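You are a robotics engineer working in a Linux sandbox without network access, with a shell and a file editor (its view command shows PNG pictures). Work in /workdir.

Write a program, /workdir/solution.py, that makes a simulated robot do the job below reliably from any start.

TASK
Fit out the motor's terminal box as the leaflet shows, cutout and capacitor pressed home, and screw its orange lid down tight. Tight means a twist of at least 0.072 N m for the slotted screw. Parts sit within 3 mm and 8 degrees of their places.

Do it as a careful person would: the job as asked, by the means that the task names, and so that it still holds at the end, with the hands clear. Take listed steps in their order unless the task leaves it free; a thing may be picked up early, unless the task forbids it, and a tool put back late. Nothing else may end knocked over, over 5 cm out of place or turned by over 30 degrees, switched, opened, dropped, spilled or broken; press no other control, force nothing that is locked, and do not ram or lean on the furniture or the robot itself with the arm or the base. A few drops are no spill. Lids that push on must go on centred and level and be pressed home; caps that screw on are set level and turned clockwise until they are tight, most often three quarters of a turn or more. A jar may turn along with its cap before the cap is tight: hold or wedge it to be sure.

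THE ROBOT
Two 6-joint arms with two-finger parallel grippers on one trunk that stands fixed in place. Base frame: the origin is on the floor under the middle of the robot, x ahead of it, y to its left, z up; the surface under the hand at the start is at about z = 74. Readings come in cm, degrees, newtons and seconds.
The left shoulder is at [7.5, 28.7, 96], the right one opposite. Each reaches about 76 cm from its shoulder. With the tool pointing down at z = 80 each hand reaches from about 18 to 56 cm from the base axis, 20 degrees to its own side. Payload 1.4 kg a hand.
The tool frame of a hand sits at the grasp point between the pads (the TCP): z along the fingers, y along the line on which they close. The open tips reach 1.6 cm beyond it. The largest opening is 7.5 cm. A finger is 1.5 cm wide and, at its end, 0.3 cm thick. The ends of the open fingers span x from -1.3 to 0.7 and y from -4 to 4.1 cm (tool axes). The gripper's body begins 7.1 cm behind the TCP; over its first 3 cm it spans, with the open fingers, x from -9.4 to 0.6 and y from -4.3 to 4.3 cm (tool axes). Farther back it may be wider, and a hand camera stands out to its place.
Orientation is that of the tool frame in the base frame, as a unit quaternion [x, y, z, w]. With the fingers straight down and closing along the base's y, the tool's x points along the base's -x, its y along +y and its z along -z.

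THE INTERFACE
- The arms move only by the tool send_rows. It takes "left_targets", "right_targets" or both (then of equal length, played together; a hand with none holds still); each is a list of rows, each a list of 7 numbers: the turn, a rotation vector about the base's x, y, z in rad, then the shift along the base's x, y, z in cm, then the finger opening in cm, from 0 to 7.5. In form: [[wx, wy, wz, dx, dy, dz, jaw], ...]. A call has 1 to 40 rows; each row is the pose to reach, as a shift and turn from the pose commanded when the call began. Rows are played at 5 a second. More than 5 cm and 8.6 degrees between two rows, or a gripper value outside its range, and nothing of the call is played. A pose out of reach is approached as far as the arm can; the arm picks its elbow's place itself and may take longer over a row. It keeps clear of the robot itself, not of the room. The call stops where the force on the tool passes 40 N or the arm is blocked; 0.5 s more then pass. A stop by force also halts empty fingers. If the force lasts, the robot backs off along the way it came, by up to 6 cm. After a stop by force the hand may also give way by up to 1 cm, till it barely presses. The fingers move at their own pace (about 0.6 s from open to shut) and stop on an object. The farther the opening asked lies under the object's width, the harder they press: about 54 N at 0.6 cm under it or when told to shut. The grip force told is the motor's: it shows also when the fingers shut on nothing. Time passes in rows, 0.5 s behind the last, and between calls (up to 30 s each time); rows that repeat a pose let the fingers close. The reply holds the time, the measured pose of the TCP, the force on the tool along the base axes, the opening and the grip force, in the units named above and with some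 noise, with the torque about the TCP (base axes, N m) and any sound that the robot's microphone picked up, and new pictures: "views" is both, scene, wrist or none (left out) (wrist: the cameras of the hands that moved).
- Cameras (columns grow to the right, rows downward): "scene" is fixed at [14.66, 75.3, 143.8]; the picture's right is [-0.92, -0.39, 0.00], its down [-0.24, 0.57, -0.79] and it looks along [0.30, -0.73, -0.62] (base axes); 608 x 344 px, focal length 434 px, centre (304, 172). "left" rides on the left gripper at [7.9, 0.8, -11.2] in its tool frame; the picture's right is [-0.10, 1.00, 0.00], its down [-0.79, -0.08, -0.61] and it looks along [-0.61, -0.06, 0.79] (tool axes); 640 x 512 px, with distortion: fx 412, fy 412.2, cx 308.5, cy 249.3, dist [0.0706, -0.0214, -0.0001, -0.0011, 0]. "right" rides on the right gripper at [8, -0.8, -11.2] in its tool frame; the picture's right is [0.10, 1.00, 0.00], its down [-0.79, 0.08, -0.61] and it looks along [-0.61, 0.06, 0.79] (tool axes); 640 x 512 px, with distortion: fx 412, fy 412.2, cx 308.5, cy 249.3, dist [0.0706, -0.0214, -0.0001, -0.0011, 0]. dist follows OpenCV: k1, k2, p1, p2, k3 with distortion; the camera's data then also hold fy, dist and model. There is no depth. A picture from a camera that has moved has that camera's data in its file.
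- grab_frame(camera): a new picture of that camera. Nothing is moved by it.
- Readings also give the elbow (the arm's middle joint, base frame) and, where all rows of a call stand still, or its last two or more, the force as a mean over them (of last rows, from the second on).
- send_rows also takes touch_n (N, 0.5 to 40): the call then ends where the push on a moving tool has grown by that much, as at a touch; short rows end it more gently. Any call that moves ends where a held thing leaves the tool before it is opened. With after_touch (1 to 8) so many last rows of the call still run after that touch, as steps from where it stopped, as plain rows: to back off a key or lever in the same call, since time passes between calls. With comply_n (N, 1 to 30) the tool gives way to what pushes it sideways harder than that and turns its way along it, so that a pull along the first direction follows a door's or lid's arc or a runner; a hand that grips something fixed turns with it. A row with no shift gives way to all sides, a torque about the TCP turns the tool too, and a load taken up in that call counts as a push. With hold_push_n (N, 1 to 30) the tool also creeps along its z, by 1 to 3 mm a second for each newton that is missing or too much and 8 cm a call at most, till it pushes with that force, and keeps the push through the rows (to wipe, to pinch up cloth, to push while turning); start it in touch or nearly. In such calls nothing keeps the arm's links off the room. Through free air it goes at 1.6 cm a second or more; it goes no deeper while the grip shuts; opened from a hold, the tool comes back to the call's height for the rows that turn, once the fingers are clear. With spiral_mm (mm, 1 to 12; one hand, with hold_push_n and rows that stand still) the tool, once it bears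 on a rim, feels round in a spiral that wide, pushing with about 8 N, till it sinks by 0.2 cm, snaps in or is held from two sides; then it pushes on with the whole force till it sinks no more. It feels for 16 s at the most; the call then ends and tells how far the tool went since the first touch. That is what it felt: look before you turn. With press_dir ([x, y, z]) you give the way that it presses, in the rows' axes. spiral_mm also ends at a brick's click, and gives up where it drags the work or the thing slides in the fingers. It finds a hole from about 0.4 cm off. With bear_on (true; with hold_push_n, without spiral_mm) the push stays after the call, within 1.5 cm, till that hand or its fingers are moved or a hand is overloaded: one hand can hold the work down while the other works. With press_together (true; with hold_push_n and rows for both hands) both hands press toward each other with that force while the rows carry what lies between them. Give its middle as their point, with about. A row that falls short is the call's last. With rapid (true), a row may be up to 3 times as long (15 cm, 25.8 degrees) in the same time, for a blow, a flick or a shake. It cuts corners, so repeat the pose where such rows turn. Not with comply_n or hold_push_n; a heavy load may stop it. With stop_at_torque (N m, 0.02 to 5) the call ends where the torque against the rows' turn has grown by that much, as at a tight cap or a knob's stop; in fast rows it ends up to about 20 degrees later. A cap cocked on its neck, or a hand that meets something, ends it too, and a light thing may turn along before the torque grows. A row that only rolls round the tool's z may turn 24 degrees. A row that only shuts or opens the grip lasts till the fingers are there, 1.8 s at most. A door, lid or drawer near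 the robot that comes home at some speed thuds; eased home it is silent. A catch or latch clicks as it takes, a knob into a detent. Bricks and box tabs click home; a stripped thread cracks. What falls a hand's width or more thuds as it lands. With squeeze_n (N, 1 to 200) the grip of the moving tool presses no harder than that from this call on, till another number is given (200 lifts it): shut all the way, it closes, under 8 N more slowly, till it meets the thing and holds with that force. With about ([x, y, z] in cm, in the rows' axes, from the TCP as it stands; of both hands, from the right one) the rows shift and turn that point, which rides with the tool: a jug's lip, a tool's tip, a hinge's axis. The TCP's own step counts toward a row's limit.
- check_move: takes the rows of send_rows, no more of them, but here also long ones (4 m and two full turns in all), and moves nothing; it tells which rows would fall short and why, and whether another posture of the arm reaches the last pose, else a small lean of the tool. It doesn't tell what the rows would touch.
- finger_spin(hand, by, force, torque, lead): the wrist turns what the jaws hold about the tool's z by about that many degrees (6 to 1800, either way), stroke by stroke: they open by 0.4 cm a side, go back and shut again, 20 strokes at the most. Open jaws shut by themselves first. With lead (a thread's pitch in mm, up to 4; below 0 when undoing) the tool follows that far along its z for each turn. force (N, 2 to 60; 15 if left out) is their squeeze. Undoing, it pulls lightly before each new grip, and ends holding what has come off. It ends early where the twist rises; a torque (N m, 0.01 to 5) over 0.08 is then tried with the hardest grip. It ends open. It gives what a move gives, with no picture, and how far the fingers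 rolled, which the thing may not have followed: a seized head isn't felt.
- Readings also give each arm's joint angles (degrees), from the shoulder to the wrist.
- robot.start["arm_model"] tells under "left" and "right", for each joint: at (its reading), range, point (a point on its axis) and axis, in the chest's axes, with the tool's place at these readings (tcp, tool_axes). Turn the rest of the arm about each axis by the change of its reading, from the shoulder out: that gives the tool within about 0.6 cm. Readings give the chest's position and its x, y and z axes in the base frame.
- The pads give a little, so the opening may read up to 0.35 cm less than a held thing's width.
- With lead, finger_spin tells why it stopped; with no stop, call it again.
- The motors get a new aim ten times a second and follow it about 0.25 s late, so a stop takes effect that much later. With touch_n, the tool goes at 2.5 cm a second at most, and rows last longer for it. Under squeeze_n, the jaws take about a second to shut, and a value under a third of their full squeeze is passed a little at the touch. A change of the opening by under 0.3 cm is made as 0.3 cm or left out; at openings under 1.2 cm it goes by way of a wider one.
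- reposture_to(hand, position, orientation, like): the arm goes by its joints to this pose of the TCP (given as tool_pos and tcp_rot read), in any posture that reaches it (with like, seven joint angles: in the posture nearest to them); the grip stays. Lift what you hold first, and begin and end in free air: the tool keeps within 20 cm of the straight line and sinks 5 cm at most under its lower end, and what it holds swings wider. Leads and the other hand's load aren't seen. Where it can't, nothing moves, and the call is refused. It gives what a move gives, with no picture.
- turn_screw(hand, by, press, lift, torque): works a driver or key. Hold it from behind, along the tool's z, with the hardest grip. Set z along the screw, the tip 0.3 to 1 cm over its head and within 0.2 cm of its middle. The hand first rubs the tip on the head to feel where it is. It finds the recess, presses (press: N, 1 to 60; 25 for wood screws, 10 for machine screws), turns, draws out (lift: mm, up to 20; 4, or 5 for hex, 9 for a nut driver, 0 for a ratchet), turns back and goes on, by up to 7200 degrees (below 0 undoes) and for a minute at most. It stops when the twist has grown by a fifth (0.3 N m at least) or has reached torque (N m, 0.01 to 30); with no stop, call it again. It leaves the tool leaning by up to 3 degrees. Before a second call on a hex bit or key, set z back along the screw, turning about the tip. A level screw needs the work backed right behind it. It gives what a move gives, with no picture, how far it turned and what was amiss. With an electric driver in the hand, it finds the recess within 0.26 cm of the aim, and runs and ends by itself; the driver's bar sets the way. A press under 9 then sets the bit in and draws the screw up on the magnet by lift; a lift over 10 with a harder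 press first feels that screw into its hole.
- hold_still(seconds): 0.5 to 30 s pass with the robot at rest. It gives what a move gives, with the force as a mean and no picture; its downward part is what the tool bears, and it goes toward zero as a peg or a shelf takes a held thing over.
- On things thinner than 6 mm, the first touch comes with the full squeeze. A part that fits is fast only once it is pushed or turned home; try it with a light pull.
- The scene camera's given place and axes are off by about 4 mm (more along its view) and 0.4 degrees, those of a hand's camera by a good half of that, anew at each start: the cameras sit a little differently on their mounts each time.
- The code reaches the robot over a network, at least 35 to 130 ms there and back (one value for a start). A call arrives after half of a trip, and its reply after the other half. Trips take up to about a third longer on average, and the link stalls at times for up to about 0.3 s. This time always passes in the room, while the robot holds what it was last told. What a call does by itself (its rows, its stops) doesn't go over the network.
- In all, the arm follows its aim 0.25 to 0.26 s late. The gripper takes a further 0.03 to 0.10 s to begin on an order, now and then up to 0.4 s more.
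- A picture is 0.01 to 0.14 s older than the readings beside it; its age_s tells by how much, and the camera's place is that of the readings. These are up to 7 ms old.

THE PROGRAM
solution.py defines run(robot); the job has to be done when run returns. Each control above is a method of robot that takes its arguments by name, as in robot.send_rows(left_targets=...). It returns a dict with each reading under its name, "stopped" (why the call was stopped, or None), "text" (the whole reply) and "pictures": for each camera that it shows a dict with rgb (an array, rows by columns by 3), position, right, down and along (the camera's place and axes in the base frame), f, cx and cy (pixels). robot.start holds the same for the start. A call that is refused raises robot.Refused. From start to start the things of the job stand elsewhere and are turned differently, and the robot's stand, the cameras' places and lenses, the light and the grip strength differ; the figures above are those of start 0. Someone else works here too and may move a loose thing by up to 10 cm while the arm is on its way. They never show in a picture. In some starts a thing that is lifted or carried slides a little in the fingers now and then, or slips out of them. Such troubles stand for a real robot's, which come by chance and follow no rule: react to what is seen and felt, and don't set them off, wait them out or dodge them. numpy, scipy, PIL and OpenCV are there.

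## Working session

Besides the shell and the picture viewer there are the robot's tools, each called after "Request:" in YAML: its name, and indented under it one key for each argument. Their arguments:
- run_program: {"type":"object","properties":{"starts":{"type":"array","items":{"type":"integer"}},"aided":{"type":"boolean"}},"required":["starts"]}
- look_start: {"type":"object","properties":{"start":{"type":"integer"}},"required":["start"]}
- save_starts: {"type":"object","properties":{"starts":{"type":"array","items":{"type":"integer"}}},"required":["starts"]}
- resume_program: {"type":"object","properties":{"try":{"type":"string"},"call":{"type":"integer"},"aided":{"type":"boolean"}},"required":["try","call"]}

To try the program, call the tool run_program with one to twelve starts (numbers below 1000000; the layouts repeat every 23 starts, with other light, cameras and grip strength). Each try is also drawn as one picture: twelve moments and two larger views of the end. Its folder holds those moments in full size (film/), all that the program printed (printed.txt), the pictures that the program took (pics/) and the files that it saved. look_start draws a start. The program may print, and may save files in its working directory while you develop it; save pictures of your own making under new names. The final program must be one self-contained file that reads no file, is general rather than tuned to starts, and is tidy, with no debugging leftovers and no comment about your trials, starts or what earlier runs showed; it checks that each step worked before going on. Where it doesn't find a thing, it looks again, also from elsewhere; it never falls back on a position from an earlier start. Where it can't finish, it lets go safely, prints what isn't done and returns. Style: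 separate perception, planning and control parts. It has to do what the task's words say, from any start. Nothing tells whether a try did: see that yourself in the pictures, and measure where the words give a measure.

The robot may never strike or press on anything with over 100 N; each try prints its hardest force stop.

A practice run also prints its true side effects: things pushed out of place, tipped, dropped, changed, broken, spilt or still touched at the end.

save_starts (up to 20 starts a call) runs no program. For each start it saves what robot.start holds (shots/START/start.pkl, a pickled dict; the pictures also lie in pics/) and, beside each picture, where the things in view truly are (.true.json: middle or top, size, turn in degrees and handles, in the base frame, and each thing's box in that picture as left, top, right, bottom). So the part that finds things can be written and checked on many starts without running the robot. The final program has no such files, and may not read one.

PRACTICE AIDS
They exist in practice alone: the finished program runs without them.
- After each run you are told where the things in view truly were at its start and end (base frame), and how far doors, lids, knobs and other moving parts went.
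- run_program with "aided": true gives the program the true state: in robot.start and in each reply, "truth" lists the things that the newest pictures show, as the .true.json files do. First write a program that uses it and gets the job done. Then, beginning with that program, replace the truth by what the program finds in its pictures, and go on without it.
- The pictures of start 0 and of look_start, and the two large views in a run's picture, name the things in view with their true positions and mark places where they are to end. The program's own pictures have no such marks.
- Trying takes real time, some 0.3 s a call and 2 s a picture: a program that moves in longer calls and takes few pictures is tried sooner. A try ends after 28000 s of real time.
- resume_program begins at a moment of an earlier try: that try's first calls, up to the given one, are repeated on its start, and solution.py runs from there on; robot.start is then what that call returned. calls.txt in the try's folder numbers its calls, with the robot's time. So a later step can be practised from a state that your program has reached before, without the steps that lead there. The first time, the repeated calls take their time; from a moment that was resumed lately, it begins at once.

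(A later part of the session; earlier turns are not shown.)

Request:
run_program:
  starts: [221,222,223,224,225,226,227,228,229,230,231,232]
  aided: false

```text
start 221: the program ran to its end; ended at 5839 s after 3078 calls; force stops 10, the hardest at 40 N; side effects: none; picture: runs/095_start221/film.png
truly, at the start (base frame, cm): terminal block middle [39.1, -17.1, 74.7], turned -164.0 degrees; cable grommet middle [49.1, -1.3, 74.9], turned 93.0 degrees; hooded box lid middle [32.3, -64.1, 75.7], turned 88.0 degrees; thermal cutout middle [32.2, -11.6, 74.9], turned -178.0 degrees; run capacitor middle [58.9, -9.7, 75.5], turned -83.0 degrees; slotted screw middle [44.0, -11.1, 74.4], turned 70.0 degrees; slotted screw middle [47.1, -42.2, 74.4], turned 73.0 degrees; slotted screw middle [33.1, -24.1, 74.4], turned -21.0 degrees; slotted screw middle [30.4, -21.4, 74.3], turned 102.0 degrees; open pump motor middle [42.1, -29.3, 81.3], turned -135.0 degrees; cross screwdriver middle [15.7, -65.9, 84.8], turned -152.0 degrees; blue wound pole middle [8.6, -58.1, 76.8], turned -45.0 degrees; leaflet middle [65.8, -49.8, 87.3], turned -117.0 degrees; flat screwdriver middle [65.9, -18.9, 85.3], turned -131.0 degrees; yellow wound pole middle [3.6, -63.0, 76.8], turned -45.0 degrees
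truly, at the end (base frame, cm): hooded box lid middle [42.9, -28.7, 89.9], turned -135.0 degrees; slotted screw middle [36.0, -29.6, 88.5], turned -31.0 degrees; slotted screw middle [49.8, -27.8, 88.5], turned -98.0 degrees; slotted screw middle [42.1, -35.7, 88.5], turned -92.0 degrees; slotted screw middle [43.7, -21.8, 88.5], turned 102.0 degrees; cross screwdriver middle [15.7, -65.9, 84.8], turned -152.0 degrees; blue wound pole middle [8.6, -58.1, 76.8], turned -45.0 degrees; yellow wound pole middle [3.6, -63.0, 76.8], turned -45.0 degrees; yellow wound pole middle [-1.3, -58.1, 76.8], turned -45.0 degrees; open pump motor middle [42.2, -29.4, 81.3], turned -135.0 degrees; insulating disc middle [8.8, -72.5, 74.9], turned -135.0 degrees; red wound pole middle [-1.3, -68.0, 76.8], turned -45.0 degrees; red wound pole middle [-6.3, -63.0, 76.8], turned -45.0 degrees
Trying again: a screw's head cannot be gripped.
Trying again: a screw's head cannot be gripped.
Trying again: a screw's head cannot be gripped.
Could not tighten the screw in hole 1: a screw's head cannot be gripped.
Trying again: a screw's head cannot be gripped.
Trying again: a screw's head cannot be gripped.
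Trying again: a screw's head cannot be gripped.
Could not tighten the screw in hole 1: a screw's head cannot be gripped.
Not done: tighten the screw in hole 1.

start 222: the program ran to its end; ended at 9289 s after 4692 calls; force stops 0; side effects: tb lid on the floor; picture: runs/095_start222/film.png
truly, at the start (base frame, cm): terminal block middle [38.5, 4.1, 74.7], turned -163.0 degrees; cable grommet middle [36.3, -21.7, 74.9], turned -35.0 degrees; hooded box lid middle [48.7, -30.4, 75.7], turned 70.0 degrees; thermal cutout middle [45.4, 31.3, 74.9], turned 167.0 degrees; run capacitor middle [48.4, 23.8, 75.5], turned 89.0 degrees; slotted screw middle [38.6, 17.3, 74.4], turned 5.0 degrees; slotted screw middle [39.5, -3.4, 74.3], turned 166.0 degrees; slotted screw middle [37.8, -8.3, 74.3], turned 160.0 degrees; slotted screw middle [29.9, -2.8, 74.3], turned 136.0 degrees; open pump motor middle [50.5, -0.9, 81.3], turned -90.0 degrees; flat screwdriver middle [60.0, 23.2, 85.3], turned -86.0 degrees
truly, at the end (base frame, cm): terminal block middle [47.5, 2.7, 87.1], turned 93.0 degrees; cable grommet middle [50.6, -5.6, 87.6], turned -89.0 degrees; hooded box lid middle [78.2, 56.8, 1.7], turned -24.0 degrees; thermal cutout middle [47.6, -2.2, 87.5], turned 90.0 degrees; run capacitor middle [51.4, 0.6, 88.2], turned -89.0 degrees; slotted screw middle [55.0, 4.7, 86.7], turned -5.0 degrees; slotted screw middle [50.9, 5.9, 87.3], turned 158.0 degrees; slotted screw middle [53.3, 4.8, 86.7], turned 154.0 degrees; blue wound pole middle [40.1, -45.0, 76.8], turned 0.0 degrees; yellow wound pole middle [40.1, -52.0, 76.8], turned 0.0 degrees; red wound pole middle [40.1, -59.0, 76.8], turned 0.0 degrees; blue wound pole middle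 [47.1, -45.0, 76.8], turned 0.0 degrees; yellow wound pole middle [47.1, -52.0, 76.8], turned 0.0 degrees; red wound pole middle [47.1, -59.0, 76.8], turned 0.0 degrees; cross screwdriver middle [57.7, -45.5, 84.8], turned -107.0 degrees
s not look as expected.
Could not set screw 3: the box does not look as expected.
Trying again: the box does not look as expected.
Trying again: the box does not look as expected.
Trying again: the box does not look as expected.
Trying again: the box does not look as expected.
Trying again: the box does not look as expected.
Trying again: the box does not look as expected.
Trying again: the box does not look as expected.
Trying again: the box does not look as expected.
Trying again: the box does not look as expected.
Trying again: the box does not look as expected.
Trying again: the box does not look as expected.
Could not set screw 4: the box does not look as expected.
Trying again: the box does not look as expected.
Trying again: the box does not look as expected.
Trying again: the box does not look as expected.
Trying again: the box does not look as expected.
Trying again: the box does not look as expected.
Trying again: the box does not look as expected.
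Trying again: the box does not look as expected.
Trying again: the box does not look as expected.
Trying again: the box does not look as expected.
Trying again: the box does not look as expected.
Trying again: the box does not look as expected.
Could not tighten the screw in hole 1: the box does not look as expected.
Trying again: the box does not look as expected.
Trying again: the box does not look as expected.
Trying again: the fingers did not close on the screw as they should.
Trying again: the fingers did not close on the screw as they should.
Trying again: the fingers did not close on the screw as they should.
Trying again: the fingertips meet the lid before the screw is in.
Trying again: the screw is not in its place.
Trying again: the screw is not in its place.
Trying again: the screw is not in its place.
Trying again: the fingertips meet the lid before the screw is in.
Trying again: the screw is not in its place.
Could not tighten the screw in hole 4: no screw was found.
Could not tighten the screw in hole 2: no screw was found.
Could not tighten the screw in hole 3: no screw was found.
Could not tighten the screw in hole 3: no screw was found.
Could not tighten the screw in hole 1: no screw was found.
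Could not tighten the screw in hole 2: no screw was found.
Could not tighten the screw in hole 4: no screw was found.
Not done: set screw 1; set screw 2; set screw 3; set screw 4; tighten the screw in hole 1; tighten the screw in hole 4; tighten the screw in hole 2; tighten the screw in hole 3.

start 223: the program ran to its end; ended at 2956 s after 1419 calls; force stops 0; side effects: none; picture: runs/095_start223/film.png
truly, at the start (base frame, cm): terminal block middle [20.3, -25.3, 74.7], turned 113.0 degrees; cable grommet middle [39.2, -14.9, 74.9], turned 176.0 degrees; hooded box lid middle [32.2, -55.4, 75.7], turned 156.0 degrees; thermal cutout middle [45.6, 3.0, 74.9], turned -172.0 degrees; run capacitor middle [47.1, -8.2, 75.5], turned 140.0 degrees; slotted screw middle [45.9, -40.5, 74.3], turned 84.0 degrees; slotted screw middle [26.9, -46.3, 74.3], turned 164.0 degrees; slotted screw middle [27.2, -18.2, 74.3], turned -10.0 degrees; open pump motor middle [42.1, -29.3, 81.3], turned -135.0 degrees
truly, at the end (base frame, cm): terminal block middle [42.2, -24.9, 87.1], turned 45.0 degrees; cable grommet middle [38.4, -33.1, 87.6], turned 45.0 degrees; hooded box lid middle [42.8, -28.6, 89.9], turned -135.0 degrees; slotted screw middle [43.6, -21.7, 88.5], turned 82.0 degrees; cross screwdriver middle [15.7, -65.9, 84.8], turned -152.0 degrees; open pump motor middle [42.2, -29.3, 81.3], turned -135.0 degrees
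Trying again: the fingers did not close on the screw as they should.
The box is fitted out and its lid is screwed down.

start 224: the program ran to its end; ended at 3807 s after 1885 calls; force stops 0; side effects: none; picture: runs/095_start224/film.png
truly, at the start (base frame, cm): terminal block middle [31.7, 24.0, 74.7], turned -136.0 degrees; cable grommet middle [50.4, 28.9, 74.9], turned 2.0 degrees; hooded box lid middle [66.9, -28.8, 75.7], turned 102.0 degrees; thermal cutout middle [59.2, 31.0, 74.9], turned -147.0 degrees; run capacitor middle [43.8, 25.1, 75.5], turned -155.0 degrees; slotted screw middle [30.3, -16.9, 74.4], turned -95.0 degrees; slotted screw middle [41.0, 11.1, 74.4], turned 87.0 degrees; slotted screw middle [37.0, -22.4, 74.3], turned 58.0 degrees; slotted screw middle [40.0, -33.2, 74.4], turned 178.0 degrees; open pump motor middle [50.5, -0.9, 81.3], turned -90.0 degrees; flat screwdriver middle [60.0, 23.2, 85.3], turned -86.0 degrees
truly, at the end (base frame, cm): cable grommet middle [50.6, -6.4, 87.6], turned -93.0 degrees; hooded box lid middle [50.8, -0.1, 89.9], turned 87.0 degrees; slotted screw middle [46.8, 5.5, 88.5], turned 176.0 degrees; slotted screw middle [55.4, 5.1, 88.5], turned 50.0 degrees; blue wound pole middle [40.1, -45.0, 76.8], turned 0.0 degrees; yellow wound pole middle [40.1, -52.0, 76.8], turned 0.0 degrees; red wound pole middle [40.1, -59.0, 76.8], turned 0.0 degrees; blue wound pole middle [47.1, -45.0, 76.8], turned 0.0 degrees; yellow wound pole middle [47.1, -52.0, 76.8], turned 0.0 degrees; red wound pole middle [47.1, -59.0, 76.8], turned 0.0 degrees; cross screwdriver middle [57.7, -45.5, 84.8], turned -107.0 degrees
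Trying again: stopped in row 1 (left hand): the held thing left the tool; the commanded pose is now the measured one.
Trying again: stopped in row 5 (left hand): the held thing left the tool; the commanded pose is now the measured one.
Trying again: a screw's head cannot be gripped.
The box is fitted out and its lid is screwed down.

start 225: the program ran to its end; ended at 3044 s after 1379 calls; force stops 0; side effects: none; picture: runs/095_start225/film.png
truly, at the start (base frame, cm): terminal block middle [57.9, 21.3, 74.7], turned -31.0 degrees; cable grommet middle [35.1, 32.0, 74.9], turned -118.0 degrees; hooded box lid middle [50.8, -0.2, 75.7], turned 178.0 degrees; thermal cutout middle [33.2, 42.8, 74.9], turned 54.0 degrees; run capacitor middle [40.8, 55.2, 75.5], turned -69.0 degrees; slotted screw middle [26.8, 9.2, 74.3], turned -85.0 degrees; slotted screw middle [32.6, 3.8, 74.4], turned 27.0 degrees; slotted screw middle [51.3, 9.5, 74.4], turned 13.0 degrees; yellow wound pole middle [42.1, -27.0, 76.8], turned 0.0 degrees; red wound pole middle [42.1, -34.0, 76.8], turned 0.0 degrees; yellow wound pole middle [35.1, -27.0, 76.8], turned 0.0 degrees; red wound pole middle [35.1, -34.0, 76.8], turned 0.0 degrees; blue wound pole middle [42.1, -20.0, 76.8], turned 0.0 degrees; blue wound pole middle [35.1, -20.0, 76.8], turned 0.0 degrees; cross screwdriver middle [52.7, -20.5, 84.8], turned -107.0 degrees; insulating disc middle [52.5, -30.0, 74.9], turned -90.0 degrees
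truly, at the end (base frame, cm): cable grommet middle [45.5, 18.8, 87.6], turned -89.0 degrees; hooded box lid middle [45.6, 25.1, 89.9], turned 90.0 degrees; slotted screw middle [49.8, 30.5, 88.5], turned 85.0 degrees; slotted screw middle [41.2, 30.5, 88.5], turned 87.0 degrees; slot wedge middle [34.5, -65.0, 77.1], turned 0.0 degrees; flat screwdriver middle [55.0, 48.2, 85.3], turned -86.0 degrees; slot wedge middle [39.5, -65.0, 77.1], turned 0.0 degrees; open pump motor middle [45.5, 24.1, 81.3], turned -90.0 degrees
Trying again: the fingertips meet the lid before the screw is in.
Trying again: the fingertips meet the lid before the screw is in.
The box is fitted out and its lid is screwed down.

start 226: the program ran to its end; ended at 4828 s after 2451 calls; force stops 0; side effects: none; picture: runs/095_start226/film.png
truly, at the start (base frame, cm): terminal block middle [35.1, 8.3, 74.7], turned -117.0 degrees; cable grommet middle [44.3, -4.2, 74.9], turned 113.0 degrees; hooded box lid middle [65.3, -17.5, 75.7], turned 114.0 degrees; thermal cutout middle [46.1, 40.3, 74.9], turned -82.0 degrees; run capacitor middle [52.9, 31.8, 75.5], turned 31.0 degrees; slotted screw middle [39.8, -4.4, 74.3], turned 109.0 degrees; slotted screw middle [38.4, -9.7, 74.3], turned -114.0 degrees; slotted screw middle [44.1, 13.1, 74.3], turned 154.0 degrees; blue wound pole middle [45.1, -40.0, 76.8], turned 0.0 degrees; open pump motor middle [55.5, 4.1, 81.3], turned -90.0 degrees; blue wound pole middle [52.1, -40.0, 76.8], turned 0.0 degrees; yellow wound pole middle [45.1, -47.0, 76.8], turned 0.0 degrees; cross screwdriver middle [62.7, -40.5, 84.8], turned -107.0 degrees
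truly, at the end (base frame, cm): hooded box lid middle [58.0, 7.0, 89.9], turned -64.0 degrees; slotted screw middle [51.8, 10.1, 88.5], turned -149.0 degrees; slotted screw middle [59.5, 13.9, 88.5], turned 110.0 degrees; slotted screw middle [56.6, 0.3, 88.5], turned -153.0 degrees; yellow wound pole middle [45.1, -47.0, 76.8], turned 0.0 degrees; red wound pole middle [45.1, -54.0, 76.8], turned 0.0 degrees; blue wound pole middle [45.1, -40.0, 76.8], turned 0.0 degrees; yellow wound pole middle [52.1, -47.0, 76.8], turned 0.0 degrees; red wound pole middle [52.1, -54.0, 76.8], turned 0.0 degrees; blue wound pole middle [52.1, -40.0, 76.8], turned 0.0 degrees
Trying again: the fingertips meet the lid before the screw is in.
Trying again: the fingers did not close on the screw as they should.
Trying again: the fingertips meet the lid before the screw is in.
Trying again: the fingers did not close on the screw as they should.
Trying again: the fingers did not close on the screw as they should.
Trying again: the fingers did not close on the screw as they should.
Trying again: the fingertips meet the lid before the screw is in.
Trying again: a screw's head cannot be gripped.
Trying again: a screw's head cannot be gripped.
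Trying again: a screw's head cannot be gripped.
Trying again: a screw's head cannot be gripped.
Could not tighten the screw in hole 3: the screw cannot be reached for turning.
Not done: tighten the screw in hole 3.

start 227: the program ran to its end; ended at 3390 s after 1659 calls; force stops 0; side effects: none; picture: runs/095_start227/film.png
truly, at the start (base frame, cm): terminal block middle [39.8, 12.9, 74.7], turned -81.0 degrees; cable grommet middle [59.8, -4.4, 74.9], turned 72.0 degrees; hooded box lid middle [57.7, -26.1, 75.7], turned -112.0 degrees; thermal cutout middle [40.0, 21.8, 74.9], turned 87.0 degrees; run capacitor middle [36.2, 32.7, 75.5], turned 91.0 degrees; slotted screw middle [38.6, -5.2, 74.3], turned -112.0 degrees; slotted screw middle [35.5, 16.4, 74.3], turned 128.0 degrees; slotted screw middle [52.9, -15.9, 74.4], turned -14.0 degrees; slotted screw middle [33.1, -4.2, 74.4], turned 161.0 degrees; blue wound pole middle [40.1, -40.0, 76.8], turned 0.0 degrees; yellow wound pole middle [40.1, -47.0, 76.8], turned 0.0 degrees; red wound pole middle [40.1, -54.0, 76.8], turned 0.0 degrees; blue wound pole middle [47.1, -40.0, 76.8], turned 0.0 degrees; yellow wound pole middle [47.1, -47.0, 76.8], turned 0.0 degrees; open pump motor middle [50.5, 4.1, 81.3], turned -90.0 degrees; cross screwdriver middle [57.7, -40.5, 84.8], turned -107.0 degrees
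truly, at the end (base frame, cm): cable grommet middle [50.6, -1.2, 87.6], turned -90.0 degrees; hooded box lid middle [50.6, 5.0, 89.9], turned 90.0 degrees; slotted screw middle [54.8, 10.6, 88.5], turned -11.0 degrees; slotted screw middle [46.3, -0.5, 88.5], turned -74.0 degrees; slotted screw middle [46.2, 10.5, 88.5], turned -179.0 degrees; yellow wound pole middle [40.1, -47.0, 76.8], turned 0.0 degrees; red wound pole middle [40.1, -54.0, 76.8], turned 0.0 degrees; blue wound pole middle [40.1, -40.0, 76.8], turned 0.0 degrees; yellow wound pole middle [47.1, -47.0, 76.8], turned 0.0 degrees; red wound pole middle [47.1, -54.0, 76.8], turned 0.0 degrees; blue wound pole middle [47.1, -40.0, 76.8], turned 0.0 degrees; cross screwdriver middle [57.7, -40.5, 84.8], turned -107.0 degrees
The box is fitted out and its lid is screwed down.

start 228: the program ran to its end; ended at 3434 s after 1605 calls; force stops 0; side effects: none; picture: runs/095_start228/film.png
truly, at the start (base frame, cm): terminal block middle [35.3, -4.7, 74.7], turned 57.0 degrees; cable grommet middle [60.9, -0.5, 74.9], turned -66.0 degrees; hooded box lid middle [53.5, -24.4, 75.7], turned 87.0 degrees; thermal cutout middle [44.0, 25.9, 74.9], turned -80.0 degrees; run capacitor middle [36.7, 2.8, 75.5], turned -24.0 degrees; slotted screw middle [50.6, 20.2, 74.3], turned 167.0 degrees; slotted screw middle [48.7, -13.8, 74.4], turned 91.0 degrees; slotted screw middle [35.9, -10.8, 74.3], turned 177.0 degrees; slotted screw middle [52.6, -9.1, 74.4], turned 43.0 degrees; open pump motor middle [50.5, 4.1, 81.3], turned -90.0 degrees; blue wound pole middle [40.1, -40.0, 76.8], turned 0.0 degrees; blue wound pole middle [47.1, -40.0, 76.8], turned 0.0 degrees; cross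 screwdriver middle [57.7, -40.5, 84.8], turned -107.0 degrees; yellow wound pole middle [40.1, -47.0, 76.8], turned 0.0 degrees; flat screwdriver middle [60.0, 28.2, 85.3], turned -86.0 degrees; yellow wound pole middle [47.1, -47.0, 76.8], turned 0.0 degrees
truly, at the end (base frame, cm): hooded box lid middle [50.5, 5.0, 89.9], turned -90.0 degrees; slotted screw middle [46.2, 10.5, 88.5], turned -157.0 degrees; slotted screw middle [54.8, 10.5, 88.5], turned 77.0 degrees; slotted screw middle [46.2, -0.5, 88.5], turned -93.0 degrees; yellow wound pole middle [40.1, -47.0, 76.8], turned 0.0 degrees; red wound pole middle [40.1, -54.0, 76.8], turned 0.0 degrees; blue wound pole middle [40.1, -40.0, 76.8], turned 0.0 degrees; yellow wound pole middle [47.1, -47.0, 76.8], turned 0.0 degrees; red wound pole middle [47.1, -54.0, 76.8], turned 0.0 degrees; blue wound pole middle [47.1, -40.0, 76.8], turned 0.0 degrees; cross screwdriver middle [57.7, -40.5, 84.8], turned -107.0 degrees
The box is fitted out and its lid is screwed down.

start 229: the program ran to its end; ended at 3670 s after 1758 calls; force stops 0; side effects: none; picture: runs/095_start229/film.png
truly, at the start (base frame, cm): terminal block middle [43.9, -11.1, 74.7], turned -20.0 degrees; cable grommet middle [53.3, -11.6, 74.9], turned 101.0 degrees; hooded box lid middle [28.4, -50.5, 75.7], turned 144.0 degrees; thermal cutout middle [36.7, -26.1, 74.9], turned -82.0 degrees; run capacitor middle [59.0, -4.7, 75.5], turned -169.0 degrees; slotted screw middle [38.2, -58.8, 74.4], turned 141.0 degrees; slotted screw middle [24.7, -27.0, 74.3], turned 79.0 degrees; slotted screw middle [28.6, -38.2, 74.3], turned -151.0 degrees; slotted screw middle [46.5, -46.6, 74.4], turned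 169.0 degrees; open pump motor middle [42.1, -36.3, 81.3], turned -135.0 degrees; flat screwdriver middle [65.9, -26.0, 85.3], turned -131.0 degrees; cross screwdriver middle [15.7, -73.0, 84.8], turned -152.0 degrees; blue wound pole middle [3.6, -60.2, 76.8], turned -45.0 degrees
truly, at the end (base frame, cm): cable grommet middle [38.4, -40.2, 87.6], turned 45.0 degrees; hooded box lid middle [42.8, -35.7, 89.9], turned -134.0 degrees; slotted screw middle [42.0, -42.7, 88.5], turned -131.0 degrees; slotted screw middle [35.9, -36.7, 88.5], turned 157.0 degrees; cross screwdriver middle [15.7, -73.0, 84.8], turned -152.0 degrees; blue wound pole middle [3.6, -60.2, 76.8], turned -45.0 degrees; blue wound pole middle [8.6, -65.1, 76.8], turned -45.0 degrees; open pump motor middle [42.2, -36.4, 81.3], turned -134.0 degrees; yellow wound pole middle [-1.3, -65.1, 76.8], turned -45.0 degrees; yellow wound pole middle [3.6, -70.1, 76.8], turned -45.0 degrees
Trying again: the fingers did not close on the screw as they should.
Trying again: the fingers did not close on the screw as they should.
Trying again: the fingers did not close on the screw as they should.
Trying again: the fingers do not get around the screw.
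Trying again: the fingers do not get around the screw.
Trying again: the fingers did not close on the screw as they should.
Trying again: the fingers did not close on the screw as they should.
Trying again: the fingers did not close on the screw as they should.
Trying again: the screw is no longer where it was.
Trying again: the screw is no longer where it was.
Trying again: the screw is no longer where it was.
Could not set screw 1: the screw is no longer where it was.
Trying again: the fingers did not close on the screw as they should.
Trying again: the screw is no longer where it was.
Trying again: the fingertips meet the lid before the screw is in.
Trying again: a screw is not yet tight on the lid.
Not done: set screw 1.

start 230: the program ran to its end; ended at 4868 s after 2526 calls; force stops 1, the hardest at 47 N; side effects: tb motor was pushed out of place; picture: runs/095_start230/film.png
truly, at the start (base frame, cm): terminal block middle [41.1, 12.1, 74.7], turned 88.0 degrees; cable grommet middle [29.9, 19.4, 74.9], turned -162.0 degrees; hooded box lid middle [60.3, -17.2, 75.7], turned 174.0 degrees; thermal cutout middle [40.2, 34.3, 74.8], turned -170.0 degrees; run capacitor middle [31.5, 6.4, 75.5], turned 4.0 degrees; slotted screw middle [30.9, 28.5, 74.4], turned 167.0 degrees; slotted screw middle [38.1, -1.2, 74.4], turned -68.0 degrees; slotted screw middle [32.9, -10.1, 74.3], turned 148.0 degrees; slotted screw middle [37.0, -14.5, 74.3], turned 166.0 degrees; open pump motor middle [50.5, 9.1, 81.3], turned -90.0 degrees; blue wound pole middle [40.1, -35.0, 76.8], turned 0.0 degrees; blue wound pole middle [47.1, -35.0, 76.8], turned 0.0 degrees; cross screwdriver middle [57.7, -35.5, 84.8], turned -107.0 degrees; yellow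 wound pole middle [40.1, -42.0, 76.8], turned 0.0 degrees; yellow wound pole middle [47.1, -42.0, 76.8], turned 0.0 degrees; red wound pole middle [40.1, -49.0, 76.8], turned 0.0 degrees
truly, at the end (base frame, cm): hooded box lid middle [49.4, 16.4, 89.9], turned 93.0 degrees; red wound pole middle [40.1, -49.0, 76.8], turned 0.0 degrees; red wound pole middle [47.1, -49.0, 76.8], turned 0.0 degrees; yellow wound pole middle [47.1, -42.0, 76.8], turned 0.0 degrees; cross screwdriver middle [57.7, -35.5, 84.8], turned -107.0 degrees
Trying again: the fingertips meet the lid before the screw is in.
Trying again: the fingertips meet the lid before the screw is in.
Trying again: stopped in row 7 (left hand): the held thing left the tool; the commanded pose is now the measured one.
Could not set screw 4: no screw was found.
Trying again: the box does not look as expected.
Could not tighten the screw in hole 1: no screw was found.
Trying again: the fingers did not close on the screw as they should.
Could not tighten the screw in hole 4: no screw was found.
Trying again: the box does not look as expected.
Could not tighten the screw in hole 2: no screw was found.
Trying again: the box does not look as expected.
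Could not tighten the screw in hole 3: no screw was found.
Could not tighten the screw in hole 3: no screw was found.
Could not tighten the screw in hole 1: no screw was found.
Could not tighten the screw in hole 2: no screw was found.
Could not tighten the screw in hole 4: no screw was found.
Not done: set screw 4; tighten the screw in hole 1; tighten the screw in hole 4; tighten the screw in hole 2; tighten the screw in hole 3.

start 231: the program ran to its end; ended at 3626 s after 1783 calls; force stops 1, the hardest at 40 N; side effects: none; picture: runs/095_start231/film.png
truly, at the start (base frame, cm): terminal block middle [44.2, 11.0, 74.7], turned 164.0 degrees; cable grommet middle [33.9, 17.0, 74.9], turned -128.0 degrees; hooded box lid middle [55.5, -29.0, 75.7], turned -15.0 degrees; thermal cutout middle [41.8, 15.8, 74.9], turned 120.0 degrees; run capacitor middle [54.6, 12.2, 75.5], turned 17.0 degrees; slotted screw middle [40.0, -4.2, 74.3], turned 103.0 degrees; slotted screw middle [34.6, 3.1, 74.3], turned 158.0 degrees; slotted screw middle [30.1, -29.0, 74.4], turned 37.0 degrees; slotted screw middle [30.6, -12.5, 74.3], turned -106.0 degrees; open pump motor middle [50.5, -5.9, 81.3], turned -90.0 degrees; blue wound pole middle [40.1, -50.0, 76.8], turned 0.0 degrees; flat screwdriver middle [60.0, 18.2, 85.3], turned -86.0 degrees; blue wound pole middle [47.1, -50.0, 76.8], turned 0.0 degrees
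truly, at the end (base frame, cm): hooded box lid middle [52.1, -5.5, 89.9], turned 103.0 degrees; slotted screw middle [46.6, -1.2, 88.5], turned 157.0 degrees; slotted screw middle [49.1, -11.9, 88.5], turned 147.0 degrees; slotted screw middle [55.0, 0.7, 88.5], turned 152.0 degrees; blue wound pole middle [40.1, -50.0, 76.8], turned 0.0 degrees; yellow wound pole middle [40.1, -57.0, 76.8], turned 0.0 degrees; red wound pole middle [40.1, -64.0, 76.8], turned 0.0 degrees; blue wound pole middle [47.1, -50.0, 76.8], turned 0.0 degrees; yellow wound pole middle [47.1, -57.0, 76.8], turned 0.0 degrees; cross screwdriver middle [57.7, -50.5, 84.8], turned -107.0 degrees; red wound pole middle [47.1, -64.0, 76.8], turned 0.0 degrees
Trying again: the fingertips meet the lid before the screw is in.
Trying again: the fingers did not close on the screw as they should.
Trying again: the fingers did not close on the screw as they should.
Trying again: stopped in row 13 (right hand): the force on the tool passed its limit at 40 N (the readings are from after the stop); the commanded pose is now the measured one.
The box is fitted out and its lid is screwed down.

start 232: the program ran to its end; ended at 2840 s after 1333 calls; force stops 0; side effects: none; picture: runs/095_start232/film.png
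truly, at the start (base frame, cm): cable grommet middle [11.7, 60.5, 74.9], turned 143.0 degrees; hooded box lid middle [52.4, 33.7, 75.7], turned 117.0 degrees; thermal cutout middle [-6.1, 60.1, 74.9], turned 122.0 degrees; run capacitor middle [5.4, 62.4, 75.5], turned -120.0 degrees; slotted screw middle [41.9, 51.0, 74.3], turned -3.0 degrees; slotted screw middle [27.1, 24.7, 74.4], turned -153.0 degrees; open pump motor middle [29.3, 49.2, 81.3], turned -45.0 degrees; cross screwdriver middle [65.9, 22.7, 84.8], turned -62.0 degrees; red wound pole middle [63.0, 0.8, 76.8], turned 45.0 degrees; blue wound pole middle [53.1, 10.7, 76.8], turned 45.0 degrees; yellow wound pole middle [58.1, 5.8, 76.8], turned 45.0 degrees; blue wound pole middle [58.1, 15.7, 76.8], turned 45.0 degrees; leaflet middle [51.3, 69.9, 87.3], turned -34.0 degrees
truly, at the end (base frame, cm): cable grommet middle [33.1, 45.5, 87.6], turned 135.0 degrees; hooded box lid middle [28.7, 49.9, 89.9], turned 134.0 degrees; slotted screw middle [27.9, 56.8, 88.5], turned 177.0 degrees; slotted screw middle [21.7, 50.8, 88.5], turned 145.0 degrees; open pump motor middle [29.3, 49.3, 81.3], turned -45.0 degrees; flat screwdriver middle [18.9, 72.9, 85.3], turned -41.0 degrees; leaflet middle [51.3, 69.9, 87.3], turned -34.0 degrees
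The box is fitted out and its lid is screwed down.
```

```bash
cd /workdir && for s in 221 222 226 229 230; do echo "== $s"; cat runs/095_start$s/printed.txt | uniq -c | head -40; done; ls runs/095_start222; wc -l src/*
```

```text
== 221
      3 Trying again: a screw's head cannot be gripped.
      1 Could not tighten the screw in hole 1: a screw's head cannot be gripped.
      3 Trying again: a screw's head cannot be gripped.
      1 Could not tighten the screw in hole 1: a screw's head cannot be gripped.
      1 Not done: tighten the screw in hole 1.
== 222
      1 Trying again: the screw is not in its place.
     10 Trying again: the box does not look as expected.
      1 Could not set screw 1: the box does not look as expected.
     11 Trying again: the box does not look as expected.
      1 Could not set screw 2: the box does not look as expected.
     11 Trying again: the box does not look as expected.
      1 Could not set screw 3: the box does not look as expected.
     11 Trying again: the box does not look as expected.
      1 Could not set screw 4: the box does not look as expected.
     11 Trying again: the box does not look as expected.
      1 Could not tighten the screw in hole 1: the box does not look as expected.
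      2 Trying again: the box does not look as expected.
      3 Trying again: the fingers did not close on the screw as they should.
      1 Trying again: the fingertips meet the lid before the screw is in.
      3 Trying again: the screw is not in its place.
      1 Trying again: the fingertips meet the lid before the screw is in.
      1 Trying again: the screw is not in its place.
      1 Could not tighten the screw in hole 4: no screw was found.
      1 Could not tighten the screw in hole 2: no screw was found.
      2 Could not tighten the screw in hole 3: no screw was found.
      1 Could not tighten the screw in hole 1: no screw was found.
      1 Could not tighten the screw in hole 2: no screw was found.
      1 Could not tighten the screw in hole 4: no screw was found.
      1 Not done: set screw 1; set screw 2; set screw 3; set screw 4; tighten the screw in hole 1; tighten the screw in hole 4; tighten the screw in hole 2; tighten the screw in hole 3.
== 226
      1 Trying again: the fingertips meet the lid before the screw is in.
      1 Trying again: the fingers did not close on the screw as they should.
      1 Trying again: the fingertips meet the lid before the screw is in.
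      3 Trying again: the fingers did not close on the screw as they should.
      1 Trying again: the fingertips meet the lid before the screw is in.
      4 Trying again: a screw's head cannot be gripped.
      1 Could not tighten the screw in hole 3: the screw cannot be reached for turning.
      1 Not done: tighten the screw in hole 3.
== 229
      3 Trying again: the fingers did not close on the screw as they should.
      2 Trying again: the fingers do not get around the screw.
      3 Trying again: the fingers did not close on the screw as they should.
      3 Trying again: the screw is no longer where it was.
      1 Could not set screw 1: the screw is no longer where it was.
      1 Trying again: the fingers did not close on the screw as they should.
      1 Trying again: the screw is no longer where it was.
      1 Trying again: the fingertips meet the lid before the screw is in.
      1 Trying again: a screw is not yet tight on the lid.
      1 Not done: set screw 1.
== 230
      2 Trying again: the fingertips meet the lid before the screw is in.
      1 Trying again: stopped in row 7 (left hand): the held thing left the tool; the commanded pose is now the measured one.
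      1 Could not set screw 4: no screw was found.
      1 Trying again: the box does not look as expected.
      1 Could not tighten the screw in hole 1: no screw was found.
      1 Trying again: the fingers did not close on the screw as they should.
      1 Could not tighten the screw in hole 4: no screw was found.
      1 Trying again: the box does not look as expected.
      1 Could not tighten the screw in hole 2: no screw was found.
      1 Trying again: the box does not look as expected.
      2 Could not tighten the screw in hole 3: no screw was found.
      1 Could not tighten the screw in hole 1: no screw was found.
      1 Could not tighten the screw in hole 2: no screw was found.
      1 Could not tighten the screw in hole 4: no screw was found.
      1 Not done: set screw 4; tighten the screw in hole 1; tighten the screw in hole 4; tighten the screw in hole 2; tighten the screw in hole 3.
calls.txt
film
film.png
pics
printed.txt
solution.py
     8 src/00_header.txt
   197 src/10_geometry.py
   198 src/20_shapes.py
   110 src/25_parts.py
   228 src/30_vision.py
   124 src/35_finding.py
   447 src/37_bench.py
   746 src/40_planning.py
   184 src/50_control.py
   273 src/60_job.py
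   605 src/70_fitting.py
   224 src/80_steps.py
  3344 total
```

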